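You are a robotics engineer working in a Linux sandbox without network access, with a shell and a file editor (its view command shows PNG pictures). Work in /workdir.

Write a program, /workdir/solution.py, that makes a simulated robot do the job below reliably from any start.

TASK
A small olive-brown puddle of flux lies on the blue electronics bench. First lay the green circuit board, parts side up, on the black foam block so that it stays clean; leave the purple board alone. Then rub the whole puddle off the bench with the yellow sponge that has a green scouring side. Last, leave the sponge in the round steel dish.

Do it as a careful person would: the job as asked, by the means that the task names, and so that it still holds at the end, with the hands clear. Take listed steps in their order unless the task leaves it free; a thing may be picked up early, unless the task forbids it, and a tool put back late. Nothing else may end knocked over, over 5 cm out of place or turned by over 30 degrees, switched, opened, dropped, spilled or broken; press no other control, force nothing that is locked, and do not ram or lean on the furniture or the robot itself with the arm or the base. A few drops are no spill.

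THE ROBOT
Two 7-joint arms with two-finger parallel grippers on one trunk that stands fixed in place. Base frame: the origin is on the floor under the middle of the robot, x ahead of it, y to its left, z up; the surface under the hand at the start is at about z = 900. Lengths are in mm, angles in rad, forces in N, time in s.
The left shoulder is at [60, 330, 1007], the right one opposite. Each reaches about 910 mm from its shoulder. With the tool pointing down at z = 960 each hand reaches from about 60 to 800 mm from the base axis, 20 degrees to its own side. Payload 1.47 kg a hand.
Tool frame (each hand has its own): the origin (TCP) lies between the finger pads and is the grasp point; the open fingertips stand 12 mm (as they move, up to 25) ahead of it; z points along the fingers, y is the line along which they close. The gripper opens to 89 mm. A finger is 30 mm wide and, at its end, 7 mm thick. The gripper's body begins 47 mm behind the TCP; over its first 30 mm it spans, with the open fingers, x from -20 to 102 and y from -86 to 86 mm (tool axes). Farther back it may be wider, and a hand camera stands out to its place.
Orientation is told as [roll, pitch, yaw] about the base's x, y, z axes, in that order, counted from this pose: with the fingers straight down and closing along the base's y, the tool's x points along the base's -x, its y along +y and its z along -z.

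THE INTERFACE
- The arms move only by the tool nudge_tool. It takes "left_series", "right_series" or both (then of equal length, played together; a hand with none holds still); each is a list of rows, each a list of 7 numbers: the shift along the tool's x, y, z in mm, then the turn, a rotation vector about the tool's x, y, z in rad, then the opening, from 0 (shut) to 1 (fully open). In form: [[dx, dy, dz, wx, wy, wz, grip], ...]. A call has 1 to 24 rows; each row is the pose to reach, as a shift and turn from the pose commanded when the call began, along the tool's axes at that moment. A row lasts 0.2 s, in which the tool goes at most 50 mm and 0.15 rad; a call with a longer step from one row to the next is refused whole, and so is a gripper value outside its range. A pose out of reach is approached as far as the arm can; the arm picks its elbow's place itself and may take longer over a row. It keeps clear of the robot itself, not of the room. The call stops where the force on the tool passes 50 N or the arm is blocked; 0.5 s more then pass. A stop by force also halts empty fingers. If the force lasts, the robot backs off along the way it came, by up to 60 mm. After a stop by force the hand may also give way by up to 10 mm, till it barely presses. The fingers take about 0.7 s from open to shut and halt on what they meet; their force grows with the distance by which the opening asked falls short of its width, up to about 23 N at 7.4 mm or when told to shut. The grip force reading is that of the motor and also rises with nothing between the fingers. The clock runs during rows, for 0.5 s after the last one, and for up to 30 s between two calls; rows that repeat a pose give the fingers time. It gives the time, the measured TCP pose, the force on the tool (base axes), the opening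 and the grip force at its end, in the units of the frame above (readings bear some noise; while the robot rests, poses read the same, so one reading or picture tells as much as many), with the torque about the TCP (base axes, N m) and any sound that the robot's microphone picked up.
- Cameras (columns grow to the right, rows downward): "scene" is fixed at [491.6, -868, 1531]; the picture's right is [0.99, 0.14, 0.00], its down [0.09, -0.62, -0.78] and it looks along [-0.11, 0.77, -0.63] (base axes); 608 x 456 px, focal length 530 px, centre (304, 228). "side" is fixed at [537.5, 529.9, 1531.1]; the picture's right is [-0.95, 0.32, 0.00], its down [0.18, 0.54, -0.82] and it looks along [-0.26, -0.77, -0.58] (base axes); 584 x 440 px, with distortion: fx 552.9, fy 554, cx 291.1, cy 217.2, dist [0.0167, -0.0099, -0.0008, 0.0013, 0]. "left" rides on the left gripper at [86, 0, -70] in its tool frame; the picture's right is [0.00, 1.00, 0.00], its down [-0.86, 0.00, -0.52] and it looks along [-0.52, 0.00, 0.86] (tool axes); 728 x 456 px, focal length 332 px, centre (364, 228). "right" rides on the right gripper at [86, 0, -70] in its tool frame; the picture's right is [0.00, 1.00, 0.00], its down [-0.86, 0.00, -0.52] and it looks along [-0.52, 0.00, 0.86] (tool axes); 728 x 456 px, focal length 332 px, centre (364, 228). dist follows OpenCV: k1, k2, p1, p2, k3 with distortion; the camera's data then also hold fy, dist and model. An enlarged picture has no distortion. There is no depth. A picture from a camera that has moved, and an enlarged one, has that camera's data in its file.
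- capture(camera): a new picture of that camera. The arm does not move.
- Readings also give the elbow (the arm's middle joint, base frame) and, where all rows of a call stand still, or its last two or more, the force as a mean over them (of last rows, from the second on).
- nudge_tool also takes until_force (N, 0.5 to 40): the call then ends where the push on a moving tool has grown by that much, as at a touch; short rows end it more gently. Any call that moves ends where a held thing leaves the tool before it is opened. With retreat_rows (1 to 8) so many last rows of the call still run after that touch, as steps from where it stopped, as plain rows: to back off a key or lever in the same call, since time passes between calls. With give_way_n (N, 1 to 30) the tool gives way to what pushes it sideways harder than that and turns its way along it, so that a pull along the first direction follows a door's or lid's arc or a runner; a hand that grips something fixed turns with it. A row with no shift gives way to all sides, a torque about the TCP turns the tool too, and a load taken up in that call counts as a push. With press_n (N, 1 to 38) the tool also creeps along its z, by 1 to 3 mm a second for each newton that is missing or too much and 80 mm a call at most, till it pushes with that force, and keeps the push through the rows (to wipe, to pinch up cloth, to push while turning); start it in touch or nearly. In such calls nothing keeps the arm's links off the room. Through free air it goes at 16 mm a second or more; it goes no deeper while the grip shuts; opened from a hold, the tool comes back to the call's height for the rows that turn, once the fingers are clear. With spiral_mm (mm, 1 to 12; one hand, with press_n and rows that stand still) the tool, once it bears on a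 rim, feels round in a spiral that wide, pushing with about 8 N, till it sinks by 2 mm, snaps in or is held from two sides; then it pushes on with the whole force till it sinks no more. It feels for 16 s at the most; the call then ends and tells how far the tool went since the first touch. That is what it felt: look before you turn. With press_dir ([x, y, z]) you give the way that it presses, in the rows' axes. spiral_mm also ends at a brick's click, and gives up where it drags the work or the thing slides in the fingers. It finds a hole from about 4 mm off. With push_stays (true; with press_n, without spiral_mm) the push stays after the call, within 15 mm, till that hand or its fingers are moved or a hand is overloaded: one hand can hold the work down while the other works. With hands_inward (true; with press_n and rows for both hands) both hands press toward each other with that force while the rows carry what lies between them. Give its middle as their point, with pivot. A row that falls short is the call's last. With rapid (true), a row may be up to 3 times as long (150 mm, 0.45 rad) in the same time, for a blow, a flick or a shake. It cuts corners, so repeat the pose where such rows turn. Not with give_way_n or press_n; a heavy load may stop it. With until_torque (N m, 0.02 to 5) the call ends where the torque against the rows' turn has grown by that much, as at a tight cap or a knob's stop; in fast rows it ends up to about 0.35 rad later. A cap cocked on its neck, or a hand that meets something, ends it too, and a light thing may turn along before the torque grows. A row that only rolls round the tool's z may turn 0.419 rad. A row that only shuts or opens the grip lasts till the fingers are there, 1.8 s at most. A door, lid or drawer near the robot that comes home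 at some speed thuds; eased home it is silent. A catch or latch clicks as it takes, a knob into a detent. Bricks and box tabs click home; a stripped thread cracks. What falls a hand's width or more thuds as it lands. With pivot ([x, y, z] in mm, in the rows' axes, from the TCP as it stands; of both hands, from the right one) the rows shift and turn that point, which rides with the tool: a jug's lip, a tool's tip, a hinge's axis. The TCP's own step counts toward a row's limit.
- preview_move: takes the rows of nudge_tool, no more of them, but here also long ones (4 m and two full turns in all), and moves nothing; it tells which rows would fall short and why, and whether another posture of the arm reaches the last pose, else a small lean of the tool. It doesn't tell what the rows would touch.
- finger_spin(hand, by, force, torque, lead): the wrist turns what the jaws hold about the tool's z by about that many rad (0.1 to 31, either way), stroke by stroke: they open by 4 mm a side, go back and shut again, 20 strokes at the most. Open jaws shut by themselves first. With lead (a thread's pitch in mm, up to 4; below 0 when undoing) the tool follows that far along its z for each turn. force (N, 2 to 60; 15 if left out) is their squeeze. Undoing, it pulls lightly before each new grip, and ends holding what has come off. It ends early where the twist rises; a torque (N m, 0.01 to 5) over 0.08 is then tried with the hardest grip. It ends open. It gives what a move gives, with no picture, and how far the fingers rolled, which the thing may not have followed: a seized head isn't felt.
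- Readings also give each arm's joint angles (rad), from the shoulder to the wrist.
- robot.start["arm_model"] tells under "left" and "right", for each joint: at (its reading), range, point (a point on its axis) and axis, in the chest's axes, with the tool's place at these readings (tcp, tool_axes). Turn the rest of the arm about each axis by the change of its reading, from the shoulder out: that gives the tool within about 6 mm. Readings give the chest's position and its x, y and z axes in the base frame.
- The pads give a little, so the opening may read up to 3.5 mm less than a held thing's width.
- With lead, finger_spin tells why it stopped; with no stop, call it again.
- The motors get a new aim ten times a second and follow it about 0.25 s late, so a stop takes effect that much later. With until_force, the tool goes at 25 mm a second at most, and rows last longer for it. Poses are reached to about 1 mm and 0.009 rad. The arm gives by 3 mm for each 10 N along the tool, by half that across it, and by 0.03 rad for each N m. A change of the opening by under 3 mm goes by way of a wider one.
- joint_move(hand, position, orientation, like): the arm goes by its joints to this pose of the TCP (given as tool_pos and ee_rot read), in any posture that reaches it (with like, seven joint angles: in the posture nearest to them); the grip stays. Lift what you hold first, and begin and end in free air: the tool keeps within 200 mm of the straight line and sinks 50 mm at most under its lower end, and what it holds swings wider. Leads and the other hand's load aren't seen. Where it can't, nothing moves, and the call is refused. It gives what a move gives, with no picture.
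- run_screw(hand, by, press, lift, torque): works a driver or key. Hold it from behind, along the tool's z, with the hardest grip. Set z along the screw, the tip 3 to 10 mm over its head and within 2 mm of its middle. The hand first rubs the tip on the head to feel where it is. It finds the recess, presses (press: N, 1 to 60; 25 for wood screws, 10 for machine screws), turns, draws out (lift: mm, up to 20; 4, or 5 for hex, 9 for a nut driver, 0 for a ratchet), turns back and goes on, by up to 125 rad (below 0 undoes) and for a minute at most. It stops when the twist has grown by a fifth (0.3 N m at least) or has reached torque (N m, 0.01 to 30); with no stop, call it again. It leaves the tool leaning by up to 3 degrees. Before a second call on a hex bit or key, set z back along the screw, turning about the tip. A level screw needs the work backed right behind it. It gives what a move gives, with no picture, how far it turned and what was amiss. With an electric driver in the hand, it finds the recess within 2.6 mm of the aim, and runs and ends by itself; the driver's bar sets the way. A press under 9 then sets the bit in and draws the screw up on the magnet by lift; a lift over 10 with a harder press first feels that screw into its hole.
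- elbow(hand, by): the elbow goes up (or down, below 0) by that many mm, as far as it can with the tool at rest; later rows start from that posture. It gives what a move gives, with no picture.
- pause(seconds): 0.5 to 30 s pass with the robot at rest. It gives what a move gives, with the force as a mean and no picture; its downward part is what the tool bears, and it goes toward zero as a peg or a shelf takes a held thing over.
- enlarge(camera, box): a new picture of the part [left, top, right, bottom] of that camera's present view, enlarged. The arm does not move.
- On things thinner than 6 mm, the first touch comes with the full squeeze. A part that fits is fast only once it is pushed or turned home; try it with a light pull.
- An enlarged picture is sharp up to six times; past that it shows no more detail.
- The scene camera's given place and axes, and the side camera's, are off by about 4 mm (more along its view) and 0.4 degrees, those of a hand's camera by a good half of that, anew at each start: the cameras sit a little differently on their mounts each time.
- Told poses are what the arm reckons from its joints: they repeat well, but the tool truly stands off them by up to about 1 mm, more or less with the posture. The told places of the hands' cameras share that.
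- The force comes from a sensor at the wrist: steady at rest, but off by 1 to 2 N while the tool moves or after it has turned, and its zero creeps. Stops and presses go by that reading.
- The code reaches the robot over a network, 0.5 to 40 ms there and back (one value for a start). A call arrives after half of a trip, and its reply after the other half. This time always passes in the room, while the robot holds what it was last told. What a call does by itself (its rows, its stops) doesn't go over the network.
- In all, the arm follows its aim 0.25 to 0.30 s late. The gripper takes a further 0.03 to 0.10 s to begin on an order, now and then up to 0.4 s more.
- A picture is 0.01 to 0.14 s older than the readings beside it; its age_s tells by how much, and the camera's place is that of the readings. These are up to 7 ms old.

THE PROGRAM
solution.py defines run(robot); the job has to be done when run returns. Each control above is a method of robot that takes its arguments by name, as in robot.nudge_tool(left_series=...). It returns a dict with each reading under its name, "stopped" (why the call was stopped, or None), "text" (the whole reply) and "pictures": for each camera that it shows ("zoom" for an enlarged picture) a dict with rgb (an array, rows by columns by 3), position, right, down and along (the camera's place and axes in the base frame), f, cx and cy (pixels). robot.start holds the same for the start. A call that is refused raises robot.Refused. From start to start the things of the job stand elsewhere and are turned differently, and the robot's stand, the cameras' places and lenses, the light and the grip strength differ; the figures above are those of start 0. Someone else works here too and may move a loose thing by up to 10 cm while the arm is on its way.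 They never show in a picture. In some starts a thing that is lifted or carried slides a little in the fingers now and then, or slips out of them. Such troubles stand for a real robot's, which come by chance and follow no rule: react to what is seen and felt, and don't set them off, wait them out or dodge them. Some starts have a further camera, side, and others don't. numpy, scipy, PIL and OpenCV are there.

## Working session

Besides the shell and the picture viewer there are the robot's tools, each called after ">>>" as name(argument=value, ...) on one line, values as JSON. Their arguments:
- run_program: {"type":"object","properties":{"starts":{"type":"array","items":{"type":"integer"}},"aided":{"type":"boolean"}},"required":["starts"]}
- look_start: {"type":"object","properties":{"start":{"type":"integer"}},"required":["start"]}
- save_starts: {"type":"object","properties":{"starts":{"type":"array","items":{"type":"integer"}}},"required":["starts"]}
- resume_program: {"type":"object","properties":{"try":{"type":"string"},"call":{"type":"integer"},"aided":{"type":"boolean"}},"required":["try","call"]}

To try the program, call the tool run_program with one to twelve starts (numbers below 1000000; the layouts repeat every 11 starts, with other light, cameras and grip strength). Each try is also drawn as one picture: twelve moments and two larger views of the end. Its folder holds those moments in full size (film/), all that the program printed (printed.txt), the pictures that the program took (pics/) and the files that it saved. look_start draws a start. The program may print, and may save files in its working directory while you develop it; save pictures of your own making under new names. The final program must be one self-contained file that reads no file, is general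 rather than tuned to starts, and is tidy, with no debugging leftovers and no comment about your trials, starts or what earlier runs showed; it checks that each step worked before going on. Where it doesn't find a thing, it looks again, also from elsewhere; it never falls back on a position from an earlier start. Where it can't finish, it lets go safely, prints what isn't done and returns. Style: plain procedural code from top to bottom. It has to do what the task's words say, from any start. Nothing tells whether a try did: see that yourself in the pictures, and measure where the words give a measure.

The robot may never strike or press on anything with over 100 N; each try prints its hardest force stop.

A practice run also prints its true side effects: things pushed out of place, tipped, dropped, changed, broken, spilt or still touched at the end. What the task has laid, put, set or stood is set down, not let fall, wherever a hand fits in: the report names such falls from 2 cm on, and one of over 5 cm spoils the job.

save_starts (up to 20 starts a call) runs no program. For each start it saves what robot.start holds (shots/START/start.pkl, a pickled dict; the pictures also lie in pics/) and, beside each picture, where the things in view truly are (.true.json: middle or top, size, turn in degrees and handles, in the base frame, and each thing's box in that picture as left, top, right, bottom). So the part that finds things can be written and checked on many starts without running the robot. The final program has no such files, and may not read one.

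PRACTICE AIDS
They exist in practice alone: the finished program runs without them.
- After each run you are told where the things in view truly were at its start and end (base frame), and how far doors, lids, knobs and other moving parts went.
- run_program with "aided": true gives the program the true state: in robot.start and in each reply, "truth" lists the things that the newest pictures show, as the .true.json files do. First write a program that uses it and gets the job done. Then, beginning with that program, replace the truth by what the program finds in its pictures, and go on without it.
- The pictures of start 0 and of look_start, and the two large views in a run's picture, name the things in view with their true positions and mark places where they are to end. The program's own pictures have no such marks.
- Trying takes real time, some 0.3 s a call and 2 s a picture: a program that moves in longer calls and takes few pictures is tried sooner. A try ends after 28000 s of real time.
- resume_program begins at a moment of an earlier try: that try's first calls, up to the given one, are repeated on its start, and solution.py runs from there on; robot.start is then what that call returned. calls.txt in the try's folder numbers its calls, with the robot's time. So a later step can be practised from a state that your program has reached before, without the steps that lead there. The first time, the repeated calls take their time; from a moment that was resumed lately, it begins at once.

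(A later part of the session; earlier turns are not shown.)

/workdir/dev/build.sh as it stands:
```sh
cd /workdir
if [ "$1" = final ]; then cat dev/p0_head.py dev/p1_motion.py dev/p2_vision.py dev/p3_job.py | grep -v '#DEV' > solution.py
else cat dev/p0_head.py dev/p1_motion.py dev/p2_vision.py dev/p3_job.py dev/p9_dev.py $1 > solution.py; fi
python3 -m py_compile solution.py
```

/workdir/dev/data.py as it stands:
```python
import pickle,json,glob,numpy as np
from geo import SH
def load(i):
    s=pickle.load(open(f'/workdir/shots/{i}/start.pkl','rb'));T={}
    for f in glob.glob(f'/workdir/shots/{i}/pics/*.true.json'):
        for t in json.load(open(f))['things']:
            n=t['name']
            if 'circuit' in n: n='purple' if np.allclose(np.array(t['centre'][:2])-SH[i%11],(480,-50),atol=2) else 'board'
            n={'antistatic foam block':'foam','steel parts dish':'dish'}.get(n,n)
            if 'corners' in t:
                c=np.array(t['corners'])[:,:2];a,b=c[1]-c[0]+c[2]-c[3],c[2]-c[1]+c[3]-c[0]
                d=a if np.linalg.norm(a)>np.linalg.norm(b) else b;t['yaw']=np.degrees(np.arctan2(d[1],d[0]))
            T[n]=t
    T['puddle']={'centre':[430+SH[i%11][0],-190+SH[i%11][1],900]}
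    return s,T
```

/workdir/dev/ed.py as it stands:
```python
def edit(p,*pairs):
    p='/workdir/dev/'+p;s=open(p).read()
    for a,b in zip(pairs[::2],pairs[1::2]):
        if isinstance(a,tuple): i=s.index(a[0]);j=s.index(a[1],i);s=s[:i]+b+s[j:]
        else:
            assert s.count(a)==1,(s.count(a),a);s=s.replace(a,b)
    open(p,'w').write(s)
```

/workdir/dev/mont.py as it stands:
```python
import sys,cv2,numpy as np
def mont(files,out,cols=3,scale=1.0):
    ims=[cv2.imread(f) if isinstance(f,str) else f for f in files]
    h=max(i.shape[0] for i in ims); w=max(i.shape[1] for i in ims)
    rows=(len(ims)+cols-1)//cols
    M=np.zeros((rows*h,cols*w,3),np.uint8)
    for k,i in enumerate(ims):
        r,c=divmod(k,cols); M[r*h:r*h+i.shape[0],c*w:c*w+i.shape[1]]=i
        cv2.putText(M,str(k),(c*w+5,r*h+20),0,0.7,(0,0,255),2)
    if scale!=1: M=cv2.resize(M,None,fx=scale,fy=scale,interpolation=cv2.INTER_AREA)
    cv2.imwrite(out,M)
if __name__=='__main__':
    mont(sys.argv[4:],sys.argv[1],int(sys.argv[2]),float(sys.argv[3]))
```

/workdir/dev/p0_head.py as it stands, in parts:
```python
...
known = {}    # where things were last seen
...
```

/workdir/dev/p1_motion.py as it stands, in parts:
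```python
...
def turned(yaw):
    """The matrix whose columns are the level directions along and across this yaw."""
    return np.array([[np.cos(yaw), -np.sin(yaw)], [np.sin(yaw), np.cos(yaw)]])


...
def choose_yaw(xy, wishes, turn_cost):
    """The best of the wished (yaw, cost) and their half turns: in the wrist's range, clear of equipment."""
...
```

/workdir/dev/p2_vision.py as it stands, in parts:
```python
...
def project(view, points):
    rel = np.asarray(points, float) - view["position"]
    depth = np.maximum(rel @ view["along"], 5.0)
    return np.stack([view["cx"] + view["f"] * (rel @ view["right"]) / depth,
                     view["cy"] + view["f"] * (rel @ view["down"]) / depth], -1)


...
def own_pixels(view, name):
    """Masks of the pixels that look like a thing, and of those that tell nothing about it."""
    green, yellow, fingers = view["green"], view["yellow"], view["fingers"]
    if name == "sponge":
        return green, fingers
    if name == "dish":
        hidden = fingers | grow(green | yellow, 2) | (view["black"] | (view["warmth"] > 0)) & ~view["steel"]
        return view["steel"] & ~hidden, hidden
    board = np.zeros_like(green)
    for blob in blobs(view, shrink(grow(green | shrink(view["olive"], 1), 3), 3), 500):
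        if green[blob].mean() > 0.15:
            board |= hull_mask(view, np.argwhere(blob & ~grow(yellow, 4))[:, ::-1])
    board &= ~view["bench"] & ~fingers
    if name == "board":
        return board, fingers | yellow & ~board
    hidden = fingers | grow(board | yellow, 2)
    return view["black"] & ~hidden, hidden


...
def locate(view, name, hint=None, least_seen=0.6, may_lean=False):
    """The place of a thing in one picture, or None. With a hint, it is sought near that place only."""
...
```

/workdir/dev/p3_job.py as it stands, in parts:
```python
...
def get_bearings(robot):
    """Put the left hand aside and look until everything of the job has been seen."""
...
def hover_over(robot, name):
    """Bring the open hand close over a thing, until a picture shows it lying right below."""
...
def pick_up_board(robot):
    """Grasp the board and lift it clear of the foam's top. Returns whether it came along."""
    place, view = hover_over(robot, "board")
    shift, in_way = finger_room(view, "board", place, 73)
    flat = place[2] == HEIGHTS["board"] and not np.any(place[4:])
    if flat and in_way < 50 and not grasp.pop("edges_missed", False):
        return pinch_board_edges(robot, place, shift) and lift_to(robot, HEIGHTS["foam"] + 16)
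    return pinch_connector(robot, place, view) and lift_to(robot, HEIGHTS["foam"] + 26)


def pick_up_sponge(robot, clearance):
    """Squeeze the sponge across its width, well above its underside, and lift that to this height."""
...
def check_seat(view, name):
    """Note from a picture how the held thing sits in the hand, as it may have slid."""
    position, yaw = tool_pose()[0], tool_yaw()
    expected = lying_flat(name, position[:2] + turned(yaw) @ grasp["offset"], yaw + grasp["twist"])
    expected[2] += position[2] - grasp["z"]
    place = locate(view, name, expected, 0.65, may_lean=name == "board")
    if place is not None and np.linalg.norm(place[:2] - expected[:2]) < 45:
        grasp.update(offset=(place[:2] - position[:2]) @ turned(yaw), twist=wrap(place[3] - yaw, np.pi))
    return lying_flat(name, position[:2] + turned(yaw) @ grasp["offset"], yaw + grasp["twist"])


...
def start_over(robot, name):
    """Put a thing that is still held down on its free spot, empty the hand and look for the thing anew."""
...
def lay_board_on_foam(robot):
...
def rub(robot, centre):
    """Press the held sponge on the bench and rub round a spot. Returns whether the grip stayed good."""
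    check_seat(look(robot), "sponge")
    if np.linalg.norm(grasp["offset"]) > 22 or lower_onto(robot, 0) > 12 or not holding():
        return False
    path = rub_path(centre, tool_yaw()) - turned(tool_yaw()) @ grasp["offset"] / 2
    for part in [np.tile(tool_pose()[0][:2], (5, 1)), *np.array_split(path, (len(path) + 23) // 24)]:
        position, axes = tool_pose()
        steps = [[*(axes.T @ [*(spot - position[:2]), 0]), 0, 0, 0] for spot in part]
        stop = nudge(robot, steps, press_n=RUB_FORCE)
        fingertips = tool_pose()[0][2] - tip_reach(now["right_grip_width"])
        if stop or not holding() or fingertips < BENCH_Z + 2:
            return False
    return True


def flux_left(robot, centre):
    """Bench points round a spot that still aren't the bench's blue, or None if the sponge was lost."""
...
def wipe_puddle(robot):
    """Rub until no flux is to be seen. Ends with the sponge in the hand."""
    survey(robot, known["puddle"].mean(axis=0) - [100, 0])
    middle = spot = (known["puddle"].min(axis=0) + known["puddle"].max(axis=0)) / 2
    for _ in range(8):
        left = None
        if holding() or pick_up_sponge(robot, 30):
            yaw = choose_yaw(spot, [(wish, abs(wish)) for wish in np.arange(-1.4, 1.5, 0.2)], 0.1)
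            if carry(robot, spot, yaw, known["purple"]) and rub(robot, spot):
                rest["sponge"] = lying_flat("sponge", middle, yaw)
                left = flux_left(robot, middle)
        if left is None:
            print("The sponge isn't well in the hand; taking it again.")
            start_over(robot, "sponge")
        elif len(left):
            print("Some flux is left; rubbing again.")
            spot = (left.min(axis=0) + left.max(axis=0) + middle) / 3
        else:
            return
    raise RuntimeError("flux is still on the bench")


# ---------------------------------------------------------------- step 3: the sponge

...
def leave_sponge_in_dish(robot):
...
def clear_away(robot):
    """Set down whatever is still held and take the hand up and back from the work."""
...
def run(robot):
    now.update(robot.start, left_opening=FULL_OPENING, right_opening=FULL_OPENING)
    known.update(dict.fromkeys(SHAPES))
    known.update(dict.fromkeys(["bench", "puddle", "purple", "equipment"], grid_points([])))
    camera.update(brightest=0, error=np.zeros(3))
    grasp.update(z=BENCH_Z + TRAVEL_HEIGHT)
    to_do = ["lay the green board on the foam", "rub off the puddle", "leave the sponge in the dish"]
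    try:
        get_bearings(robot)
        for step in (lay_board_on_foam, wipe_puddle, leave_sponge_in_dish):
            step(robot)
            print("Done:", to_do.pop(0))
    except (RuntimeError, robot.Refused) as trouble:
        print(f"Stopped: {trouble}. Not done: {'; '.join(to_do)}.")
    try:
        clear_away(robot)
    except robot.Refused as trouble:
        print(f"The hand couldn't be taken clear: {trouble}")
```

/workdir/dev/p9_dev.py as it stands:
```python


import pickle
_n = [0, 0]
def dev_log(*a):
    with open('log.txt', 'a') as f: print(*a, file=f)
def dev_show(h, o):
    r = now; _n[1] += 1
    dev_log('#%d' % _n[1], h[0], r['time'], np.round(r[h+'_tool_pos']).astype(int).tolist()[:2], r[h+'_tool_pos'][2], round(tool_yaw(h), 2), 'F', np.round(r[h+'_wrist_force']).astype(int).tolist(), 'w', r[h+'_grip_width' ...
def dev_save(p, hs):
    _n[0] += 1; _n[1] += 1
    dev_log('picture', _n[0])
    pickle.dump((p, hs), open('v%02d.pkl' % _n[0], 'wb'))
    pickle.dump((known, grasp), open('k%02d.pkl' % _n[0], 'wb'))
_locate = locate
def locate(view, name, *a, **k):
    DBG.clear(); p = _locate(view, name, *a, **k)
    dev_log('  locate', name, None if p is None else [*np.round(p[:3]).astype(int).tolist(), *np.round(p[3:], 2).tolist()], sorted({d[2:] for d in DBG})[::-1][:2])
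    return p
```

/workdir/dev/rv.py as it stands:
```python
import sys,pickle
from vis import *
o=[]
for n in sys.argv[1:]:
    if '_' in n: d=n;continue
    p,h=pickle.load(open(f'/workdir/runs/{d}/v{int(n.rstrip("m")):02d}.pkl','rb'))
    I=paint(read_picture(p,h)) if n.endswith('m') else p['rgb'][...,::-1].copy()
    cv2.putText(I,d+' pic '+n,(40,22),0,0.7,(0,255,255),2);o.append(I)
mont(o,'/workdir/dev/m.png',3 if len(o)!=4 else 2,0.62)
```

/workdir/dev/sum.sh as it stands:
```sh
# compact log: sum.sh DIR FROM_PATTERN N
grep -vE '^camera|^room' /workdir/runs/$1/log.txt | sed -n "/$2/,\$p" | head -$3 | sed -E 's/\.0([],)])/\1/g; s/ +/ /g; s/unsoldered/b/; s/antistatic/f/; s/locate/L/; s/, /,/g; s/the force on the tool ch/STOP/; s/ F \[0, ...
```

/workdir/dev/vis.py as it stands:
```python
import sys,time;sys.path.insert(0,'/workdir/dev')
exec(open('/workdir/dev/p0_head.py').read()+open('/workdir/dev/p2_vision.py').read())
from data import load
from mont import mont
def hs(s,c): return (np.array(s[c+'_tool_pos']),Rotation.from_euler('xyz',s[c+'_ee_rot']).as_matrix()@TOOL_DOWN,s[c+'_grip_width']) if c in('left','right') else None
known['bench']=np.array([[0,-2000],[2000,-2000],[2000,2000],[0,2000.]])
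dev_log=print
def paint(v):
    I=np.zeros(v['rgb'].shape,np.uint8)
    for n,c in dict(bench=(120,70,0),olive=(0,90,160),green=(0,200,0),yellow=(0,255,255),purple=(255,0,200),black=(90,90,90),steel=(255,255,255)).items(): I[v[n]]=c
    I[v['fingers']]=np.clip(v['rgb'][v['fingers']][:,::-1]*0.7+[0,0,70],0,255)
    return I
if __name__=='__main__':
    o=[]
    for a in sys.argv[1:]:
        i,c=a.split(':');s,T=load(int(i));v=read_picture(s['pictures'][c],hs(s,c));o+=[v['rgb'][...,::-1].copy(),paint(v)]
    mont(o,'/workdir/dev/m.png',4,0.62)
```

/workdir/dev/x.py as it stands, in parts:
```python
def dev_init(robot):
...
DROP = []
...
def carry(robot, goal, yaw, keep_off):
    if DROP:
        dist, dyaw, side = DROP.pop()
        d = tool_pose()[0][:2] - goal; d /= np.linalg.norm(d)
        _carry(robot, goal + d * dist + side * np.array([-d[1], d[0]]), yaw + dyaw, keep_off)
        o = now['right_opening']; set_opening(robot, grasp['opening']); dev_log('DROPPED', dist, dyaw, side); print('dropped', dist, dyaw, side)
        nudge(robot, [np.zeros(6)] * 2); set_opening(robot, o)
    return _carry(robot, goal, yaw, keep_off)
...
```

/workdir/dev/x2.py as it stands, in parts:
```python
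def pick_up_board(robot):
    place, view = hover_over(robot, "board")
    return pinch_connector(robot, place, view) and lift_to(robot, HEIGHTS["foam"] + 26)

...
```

View /workdir/dev/m.png

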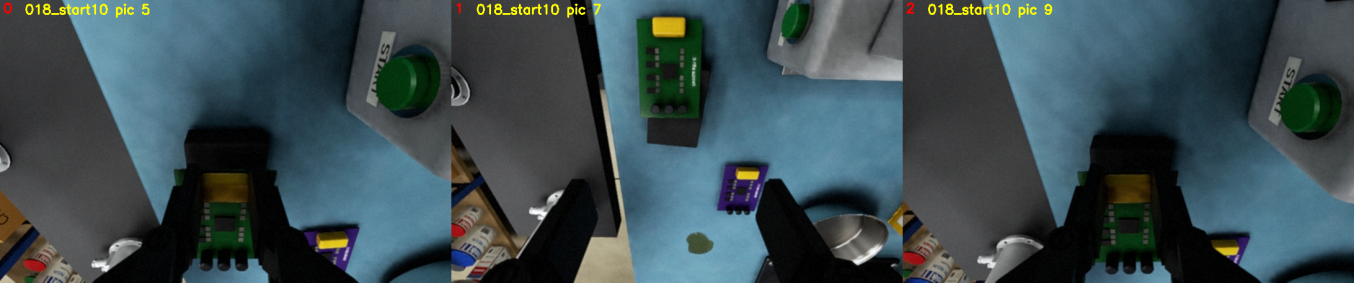

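```bash
cd /workdir/dev && python3 - <<'EOF'
from ed import edit
edit('p3_job.py',
'''    place = locate(view, name, expected, 0.65, may_lean=name == "board")
''',
'''    if name == "board":
        place = locate(view, name, expected, 0.8, may_lean=True)   # its lean shows only with its edges in sight
    else:
        place = locate(view, name, expected, 0.65)
''',
'''    place, view = hover_over(robot, "board")
''',
'''    place, view = hover_over(robot, "board")
    if np.all(np.abs((known["puddle"] - place[:2]) @ turned(place[3])) < (40, 25), axis=1).any():
        print("The board lies in the flux, so its underside may not be clean.")
''')
EOF
cat x.py; sed -n 30,80p x_common.py
```

```text
def dev_init(robot):
    now.update(robot.start, left_opening=FULL_OPENING, right_opening=FULL_OPENING)
    known.update(dict.fromkeys(HEIGHTS))
    known.update(dict.fromkeys(["bench", "puddle", "purple", "equipment"], grid_points([])))
    camera.update(brightest=0, error=np.zeros(3))
    grasp.update(z=BENCH_Z + TRAVEL_HEIGHT)
    cap = robot.capture
    class R:
        def __getattr__(self, k): return getattr(robot, k)
        def capture(self, **k):
            r = cap(**k)
            for t in r.get('truth') or []:
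                if t['name'] in WATCH and not (t['name'].startswith('unsold') and len(known['purple']) and np.linalg.norm(known['purple'].mean(0) - t['centre'][:2]) < 12 and t['centre'][2] == 909):
                    dev_log('    TRUE', t['name'][:10], t['centre'], t.get('yaw', ''), t.get('tilt', ''))
            return r
    return R()
DROP = []
_carry = carry
def carry(robot, goal, yaw, keep_off):
    if DROP:
        dist, dyaw, side = DROP.pop()
        d = tool_pose()[0][:2] - goal; d /= np.linalg.norm(d)
        _carry(robot, goal + d * dist + side * np.array([-d[1], d[0]]), yaw + dyaw, keep_off)
        o = now['right_opening']; set_opening(robot, grasp['opening']); dev_log('DROPPED', dist, dyaw, side); print('dropped', dist, dyaw, side)
        nudge(robot, [np.zeros(6)] * 2); set_opening(robot, o)
    return _carry(robot, goal, yaw, keep_off)
WATCH = ('sponge',)
def run(robot):
    global WATCH
    robot = dev_init(robot)
    get_bearings(robot)
    if abs(known['dish'][1] + 100) < 10:
      for off in [(-70, -60), (-30, 20), (0, -100), (10, 70)]:
        try:
            for _ in range(3):
                if pick_up_sponge(robot, 62): break
                start_over(robot, 'sponge')
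            m = known['puddle'].mean(0)
            carry(robot, m, choose_yaw(m, [(w, abs(w)) for w in np.arange(-1.4, 1.5, 0.2)], 0.1), known['purple'])
            known['dish'] = known['dish'] + [*off, 0, 0, 0, 0]; dev_log('DROPPED', off)
            leave_sponge_in_dish(robot); print('ok', off); dev_log('OK')
        except RuntimeError as e:
            print('FAILED', off, e); return
    else:
      WATCH = ('unsoldered circuit board', 'antistatic foam block')
      for off in [(-10, -95, 0, 0), (10, 90, 0, 0.3), (0, -35, 0, 0), (-30, 10, 0, -0.4)]:
        try:
            known['foam'] = known['foam'] + [*off, 0, 0]; dev_log('DROPPED', off)
            lay_board_on_foam(robot)
            print('ok', off); dev_log('OK')
            pick_up_board(robot); start_over(robot, 'board')
        except RuntimeError as e:
            print('FAILED', off, e); return
```

```bash
cd /workdir/dev && cp x_common.py x.py && cat >> x.py <<'EOF'
WATCH = ('unsoldered circuit board', 'antistatic foam block')
def run(robot):
    global WATCH
    robot = dev_init(robot)
    get_bearings(robot)
    drops = [(42, 0.3, 0), (65, 0, 12), (25, 0, 25)] if known['foam'][0] < 350 else [(50, -0.4, 0), (15, 0.2, -28), (80, 0, 0)]
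    for i, d in enumerate(drops):
        try:
            DROP.append(d)
            lay_board_on_foam(robot)
            print('ok', d); dev_log('OK')
            if i < 2:
                pick_up_board(robot); start_over(robot, 'board')
        except RuntimeError as e:
            print('FAILED', d, e); break
    WATCH = ('sponge',)
    for d in ([(60, 0, 0), (90, 0, 0)] if known['foam'][0] < 350 else [(75, 0.3, 0), (40, 0, 0)]):
        try:
            for _ in range(3):
                if pick_up_sponge(robot, 62): break
                start_over(robot, 'sponge')
            m = known['puddle'].mean(0)
            carry(robot, m, choose_yaw(m, [(w, abs(w)) for w in np.arange(-1.4, 1.5, 0.2)], 0.1), known['purple'])
            DROP.append(d)
            leave_sponge_in_dish(robot); print('ok', d); dev_log('OK')
        except RuntimeError as e:
            print('FAILED', d, e); break
    clear_away(robot)
EOF
cd .. && bash dev/build.sh dev/x.py
```

```text
(no output)
```

>>> run_program(starts=[10,2], aided=true)

```text
start 10: the program ran to its end; ended at 331 s after 217 calls; force stops 0; side effects: sponge tipped; picture: runs/019_start10/film.png
truly, at the start (base frame, mm): unsoldered circuit board middle [295.0, -64.0, 909.0], turned 175.0 degrees; antistatic foam block middle [330.0, 30.0, 911.0]; sponge middle [444.0, -524.0, 916.0]; parts dish top [576.0, -179.0, 914.0], turned -26.0 degrees; reflow plate start key middle [415.0, 115.0, 955.0], slid to -0.0 (shut 0.0, open 4.0); reflow plate lid middle [519.0, 200.0, 1020.0], turned to -0.0 degrees (shut 0.0, open 95.0); unsoldered circuit board middle [430.0, -100.0, 909.0], turned 90.0 degrees; blue battery link shrink sleeve middle [322.0, -560.0, 909.0], slid to -0.0 (shut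 0.0, open 40.0); crimped battery link middle [320.0, -600.0, 908.0], turned 87.0 degrees; steel parts dish middle [576.0, -179.0, 921.0], turned -26.0 degrees; hot air stand heat dial middle [643.0, -410.0, 975.0], turned to 0.0 degrees (shut 0.0, open 180.0); hot air stand power switch middle [643.0, -330.0, 970.0], turned to 0.0 degrees (shut 0.0, open 90.0); strip fuse middle [745.0, 32.0, 908.0], turned 179.0 degrees
truly, at the end (base frame, mm): unsoldered circuit board middle [331.0, 30.0, 931.0], turned 83.0 degrees; antistatic foam block middle [332.0, 29.0, 911.0]; sponge middle [453.0, -202.0, 933.0]; parts dish top [576.0, -179.0, 914.0], turned -26.0 degrees; crimped battery link middle [320.0, -600.0, 908.0], turned 87.0 degrees; blue battery link shrink sleeve middle [322.0, -560.0, 909.0], slid to -0.0 (shut 0.0, open 40.0); calculator middle [460.0, 470.0, 910.0], turned -100.0 degrees; reflow plate lid middle [519.0, 200.0, 1020.0], turned to -0.0 degrees (shut 0.0, open 95.0); lug crimper ram middle [540.0, -920.0, 1069.0], slid to -0.0 (shut 0.0, open 57.0); lug crimper handle middle [518.0, -962.0, 1260.0], turned to -0.0 degrees (shut 0.0, open 70.0); reflow plate start key middle [415.0, 115.0, 955.0], slid to -0.0 (shut 0.0, open 4.0); pliers middle [602.0, -723.0, 908.0], turned 160.0 degrees
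truly, parts that move: reflow plate start key slides from 0 (shut) to 4 (open) mm: -0 at the start, -0 to -0 on the way, -0 at the end; reflow plate lid turns from 0 (shut) to 95 (open) degrees: -0 at the start, -0 to -0 on the way, -0 at the end; blue battery link shrink sleeve slides from 0 (shut) to 40 (open) mm: -0 at the start, -0 to -0 on the way, -0 at the end; hot air stand heat dial turns from 0 (shut) to 180 (open) degrees: 0 at the start, 0 to 0 on the way, 0 at the end; hot air stand power switch turns from 0 (shut) to 90 (open) degrees: 0 at the start, 0 to 0 on the way, 0 at the end; lug crimper ram slides from 0 (shut) to 57 (open) mm: -0 at the start, -0 to -0 on the way, -0 at the end; lug crimper handle turns from 0 (shut) to 70 (open) degrees: -0 at the start, -0 to -0 on the way, -0 at the end
dropped 42 0.3 0
The board hasn't been laid on the foam yet; taking it again.
ok (42, 0.3, 0)
dropped 65 0 12
The board hasn't been laid on the foam yet; taking it again.
ok (65, 0, 12)
dropped 25 0 25
The board hasn't been laid on the foam yet; taking it again.
ok (25, 0, 25)
dropped 60 0 0
The sponge hasn't been set in the dish yet; taking it again.
ok (60, 0, 0)
dropped 90 0 0
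FAILED (90, 0, 0) the sponge is nowhere to be seen

start 2: the program ran to its end; ended at 344 s after 236 calls; force stops 0; side effects: none; picture: runs/019_start2/film.png
truly, at the start (base frame, mm): unsoldered circuit board middle [393.0, -133.0, 909.0], turned -128.0 degrees; antistatic foam block middle [430.0, 30.0, 911.0]; sponge middle [405.0, -413.0, 916.0]; parts dish top [659.0, -59.0, 914.0], turned -80.0 degrees; blue battery link shrink sleeve middle [422.0, -560.0, 909.0], slid to -0.0 (shut 0.0, open 40.0); crimped battery link middle [420.0, -600.0, 908.0], turned 87.0 degrees; reflow plate start key middle [515.0, 115.0, 955.0], slid to -0.0 (shut 0.0, open 4.0); unsoldered circuit board middle [530.0, -100.0, 909.0], turned 90.0 degrees; hot air stand heat dial middle [743.0, -410.0, 975.0], turned to 0.0 degrees (shut 0.0, open 180.0); hot air stand power switch middle [743.0, -330.0, 970.0], turned to 0.0 degrees (shut 0.0, open 90.0); reflow plate lid middle [619.0, 200.0, 1020.0], turned to -0.0 degrees (shut 0.0, open 95.0); steel parts dish middle [659.0, -59.0, 921.0], turned -80.0 degrees
truly, at the end (base frame, mm): unsoldered circuit board middle [429.0, 24.0, 929.0], turned -97.0 degrees; antistatic foam block middle [430.0, 32.0, 911.0]; sponge middle [651.0, -59.0, 930.0]; parts dish top [659.0, -59.0, 914.0], turned -80.0 degrees; unsoldered circuit board middle [529.0, -100.0, 909.0], turned 88.0 degrees; reflow plate start key middle [515.0, 115.0, 955.0], slid to -0.0 (shut 0.0, open 4.0); steel parts dish middle [659.0, -59.0, 921.0], turned -80.0 degrees; reflow plate lid middle [619.0, 200.0, 1020.0], turned to -0.0 degrees (shut 0.0, open 95.0); calculator middle [560.0, 470.0, 910.0], turned -100.0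 degrees
truly, parts that move: blue battery link shrink sleeve slides from 0 (shut) to 40 (open) mm: -0 at the start, -0 to -0 on the way, -0 at the end; reflow plate start key slides from 0 (shut) to 4 (open) mm: -0 at the start, -0 to -0 on the way, -0 at the end; hot air stand heat dial turns from 0 (shut) to 180 (open) degrees: 0 at the start, 0 to 0 on the way, 0 at the end; hot air stand power switch turns from 0 (shut) to 90 (open) degrees: 0 at the start, 0 to 0 on the way, 0 at the end; reflow plate lid turns from 0 (shut) to 95 (open) degrees: -0 at the start, -0 to -0 on the way, -0 at the end
dropped 50 -0.4 0
The board hasn't been laid on the foam yet; taking it again.
ok (50, -0.4, 0)
dropped 15 0.2 -28
The board hasn't been laid on the foam yet; taking it again.
The board hasn't been laid on the foam yet; taking it again.
ok (15, 0.2, -28)
dropped 80 0 0
The board hasn't been laid on the foam yet; taking it again.
ok (80, 0, 0)
dropped 75 0.3 0
The sponge hasn't been set in the dish yet; taking it again.
ok (75, 0.3, 0)
dropped 40 0 0
The sponge hasn't been set in the dish yet; taking it again.
ok (40, 0, 0)
```

```bash
cd /workdir && bash dev/sum.sh 019_start10 'DROPPED 90' 24 | sed -E "s/ q -?[0-9.]+//g"; n=$(sed -n '/DROPPED 90/,$p' runs/019_start10/log.txt | grep '^picture' | head -3 | awk '{print $2}' | tr '\n' ' '); cd dev; OMP_NUM_THREADS=1 python3 rv.py 019_start10 $n
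```

```text
; DROPPED 90 0 0; #195 [490,-207] 995.8 -1.65 w 76.0 0 ; #196 [490,-207] 995.8 -1.65 w 40.0 0 ; #197 [575,-180] 995.3 -1.65 w 40.0 0 ; #198 [575,-180] 995.4 -1.65 w 76.0 0 ; #199 [575,-180] 1025.7 -1.65 w 76.0 0 ; #200 [575,-180] 1060.3 -1.65 w 76.0 0 ; #201 [575,-181] 1059.8 -1.65 w 88.8 0 ;  TRUE sponge [453,-202,933] 
picture 34;  L sponge None [(0,0)]; #203 [380,-251] 1180.6 -0.2 w 88.8 0 ;  TRUE sponge [453,-202,933] 
picture 35;  L board None [(0.8,0.53),(0.41,0.35)];  L foam None [(0,1.05),(0,1.04)];  L sponge None [(0.43,1.04),(0.24,1.03)];  L dish [571,-181,42,0,0,0] [(0.95,0.89),(0.4,0.54)];  L sponge None [(0.43,1.04),(0.24,1.03)]; #205 [290,-119] 1179.3 -0.0 w 88.8 0 ;  TRUE sponge [453,-202,933] 
picture 36;  L board [337,37,2,1.44,0,0] [(0.92,1.04),(0,0.93)];  L foam None [(0.3,0.71),(0,0.91)]
```

View /workdir/dev/m.png

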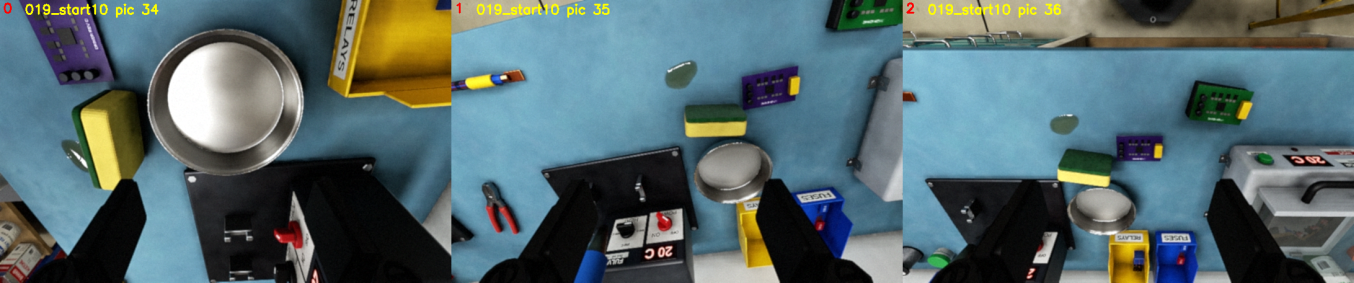

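```bash
cd /workdir/dev && cat > pud.py <<'EOF'
import pickle,glob
from vis import *
o=[]
for d in sys.argv[1:]:
    fs=sorted(glob.glob(f'/workdir/runs/{d}/v*.pkl'))
    K=pickle.load(open(f'/workdir/runs/{d}/k03.pkl','rb'))[0];c=K['puddle'].mean(0)
    row=[]
    for f in fs:
        p,h=pickle.load(open(f,'rb'))
        if h[0][2]<1050: continue
        u,v=project(p,[*c,900])
        if not(30<u<700 and 30<v<330): continue
        a,b=np.meshgrid(np.arange(-60,60,.6),np.arange(-60,60,.6),indexing='ij')
        uv=project(p,np.stack([c[0]+a,c[1]+b,0*a+900],-1)).astype(np.float32)
        I=cv2.remap(np.ascontiguousarray(p['rgb'][...,::-1]),uv[...,0],uv[...,1],cv2.INTER_LINEAR)
        cv2.putText(I,d[4:]+' '+f[-6:-4],(30,18),0,0.5,(0,255,255),1);row.append(I)
    row=[row[int(i)] for i in np.linspace(0,len(row)-1,min(6,len(row)))]
    o+=row+[row[0]*0]*(6-len(row))
mont(o,'/workdir/dev/m.png',6,1)
EOF
OMP_NUM_THREADS=1 python3 pud.py 019_start10 016_start39 016_start32 016_start30
```

```text
(no output)
```

View /workdir/dev/m.png

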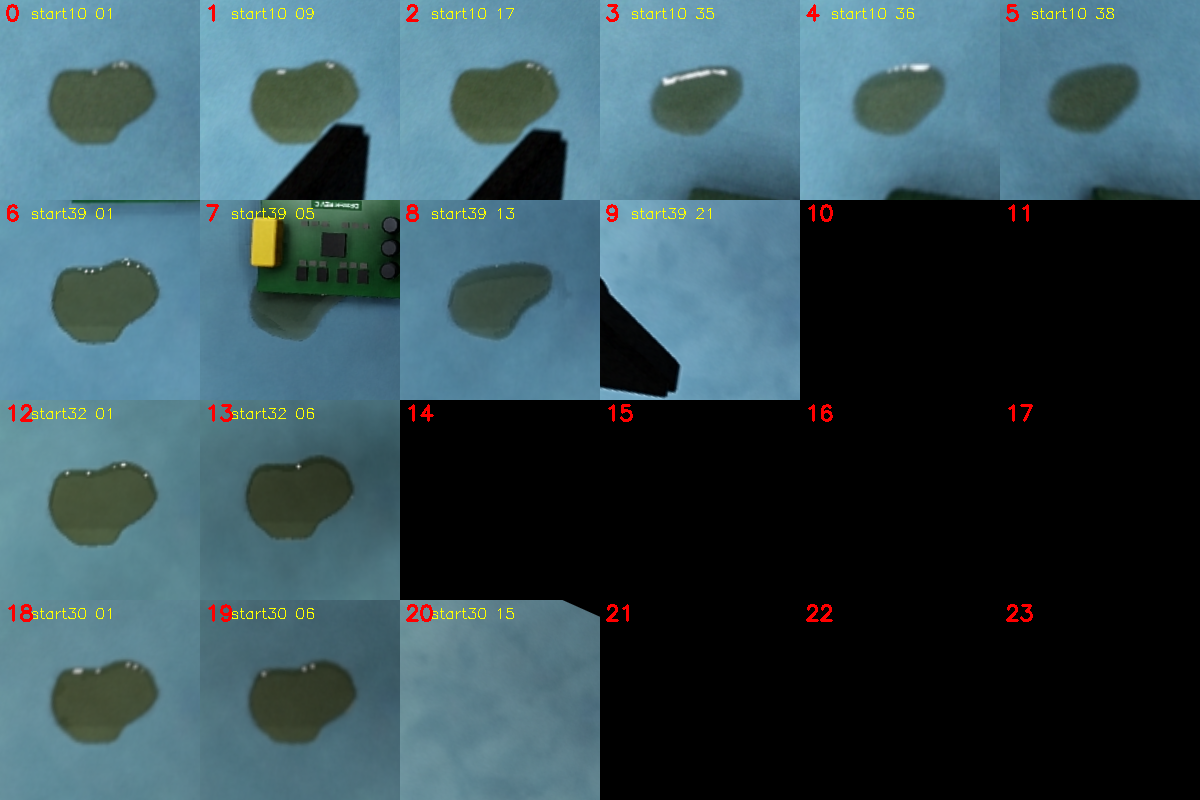

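```bash
cd /workdir/dev && python3 - <<'EOF'
from ed import edit
edit('p3_job.py',
'''    """Rub until no flux is to be seen. Ends with the sponge in the hand."""
''','''    """Rub with the sponge until no flux is to be seen. Returns whether the bench came clean."""
''',
'''        else:
            return
    raise RuntimeError("flux is still on the bench")
''','''        else:
            return True
    return False
''',
'''    to_do = ["lay the green board on the foam", "rub off the puddle", "leave the sponge in the dish"]
    try:
        get_bearings(robot)
        for step in (lay_board_on_foam, wipe_puddle, leave_sponge_in_dish):
            step(robot)
            print("Done:", to_do.pop(0))
    except (RuntimeError, robot.Refused) as trouble:
        print(f"Stopped: {trouble}. Not done: {'; '.join(to_do)}.")
    try:
        clear_away(robot)
    except robot.Refused as trouble:
        print(f"The hand couldn't be taken clear: {trouble}")
''','''    to_do = {"board": "lay the green board on the foam",
             "puddle": "rub the whole puddle off the bench",
             "sponge": "leave the sponge in the dish"}
    try:
        get_bearings(robot)
        lay_board_on_foam(robot)
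        print("Done:", to_do.pop("board"))
        if wipe_puddle(robot):
            print("Done:", to_do.pop("puddle"))
        leave_sponge_in_dish(robot)   # also the safe place to let go of it if flux is left
        print("Done:", to_do.pop("sponge"))
    except (RuntimeError, ValueError, robot.Refused) as trouble:
        print("Stopped:", trouble)
    for step in to_do.values():
        print("Not done:", step)
    try:
        clear_away(robot)
    except robot.Refused as trouble:
        print("The hand couldn't be taken clear:", trouble)
''')
EOF
cd .. && bash dev/build.sh final && wc -l solution.py && grep -nE "dev_|DBG|pickle|open\(|truth" solution.py; awk 'length>120' solution.py | wc -l; python3 - <<'EOF'
import ast,re
src=open('/workdir/solution.py').read(); t=ast.parse(src)
names=[n.name for n in t.body if isinstance(n,ast.FunctionDef)]+[x.id for n in t.body if isinstance(n,ast.Assign) for x in n.targets]
print('unused top-level:',[n for n in names if len(re.findall(r'\b'+n+r'\b',src))<2])
for f in [n for n in t.body if isinstance(n,ast.FunctionDef)]:
    st={x.id for x in ast.walk(f) if isinstance(x,ast.Name) and isinstance(x.ctx,ast.Store)}|{a.arg for a in f.args.args}
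    ld={x.id for x in ast.walk(f) if isinstance(x,ast.Name) and isinstance(x.ctx,ast.Load)}
    if st-ld-{'_'}: print(f.name,st-ld-{'_'})
EOF
sed -n 476,492p solution.py
```

```text
976 solution.py
0
unused top-level: ['run']
    covered = on_bench(view["xy"], 25) & ~view["bench"] & ~view["fingers"] & ~grow(view["yellow"], 3)
    covered &= np.linalg.norm(view["xy"] - SHOULDER["right"], axis=2) < REACH + 150
    for name in SHAPES:
        if known[name] is not None:
            covered &= ~grow(hull_mask(view, outline(view, name, known[name])), 8)
    large = blobs(view, grow(shrink(covered, 4), 4), 15000)
    return grid_points(view["xy"][np.any(large, axis=0)] if large else [])


# ---------------------------------------------------------------- looking for things

def look(robot):
    picture = robot.capture(camera="right")["pictures"]["right"]
    if now["right_grip_width"] > FULL_OPENING - 1:
        calibrate_camera(picture, *tool_pose())
    picture["position"] = picture["position"] + tool_pose()[1] @ camera["error"]
    view = read_picture(picture, (*tool_pose(), now["right_grip_width"]))
```

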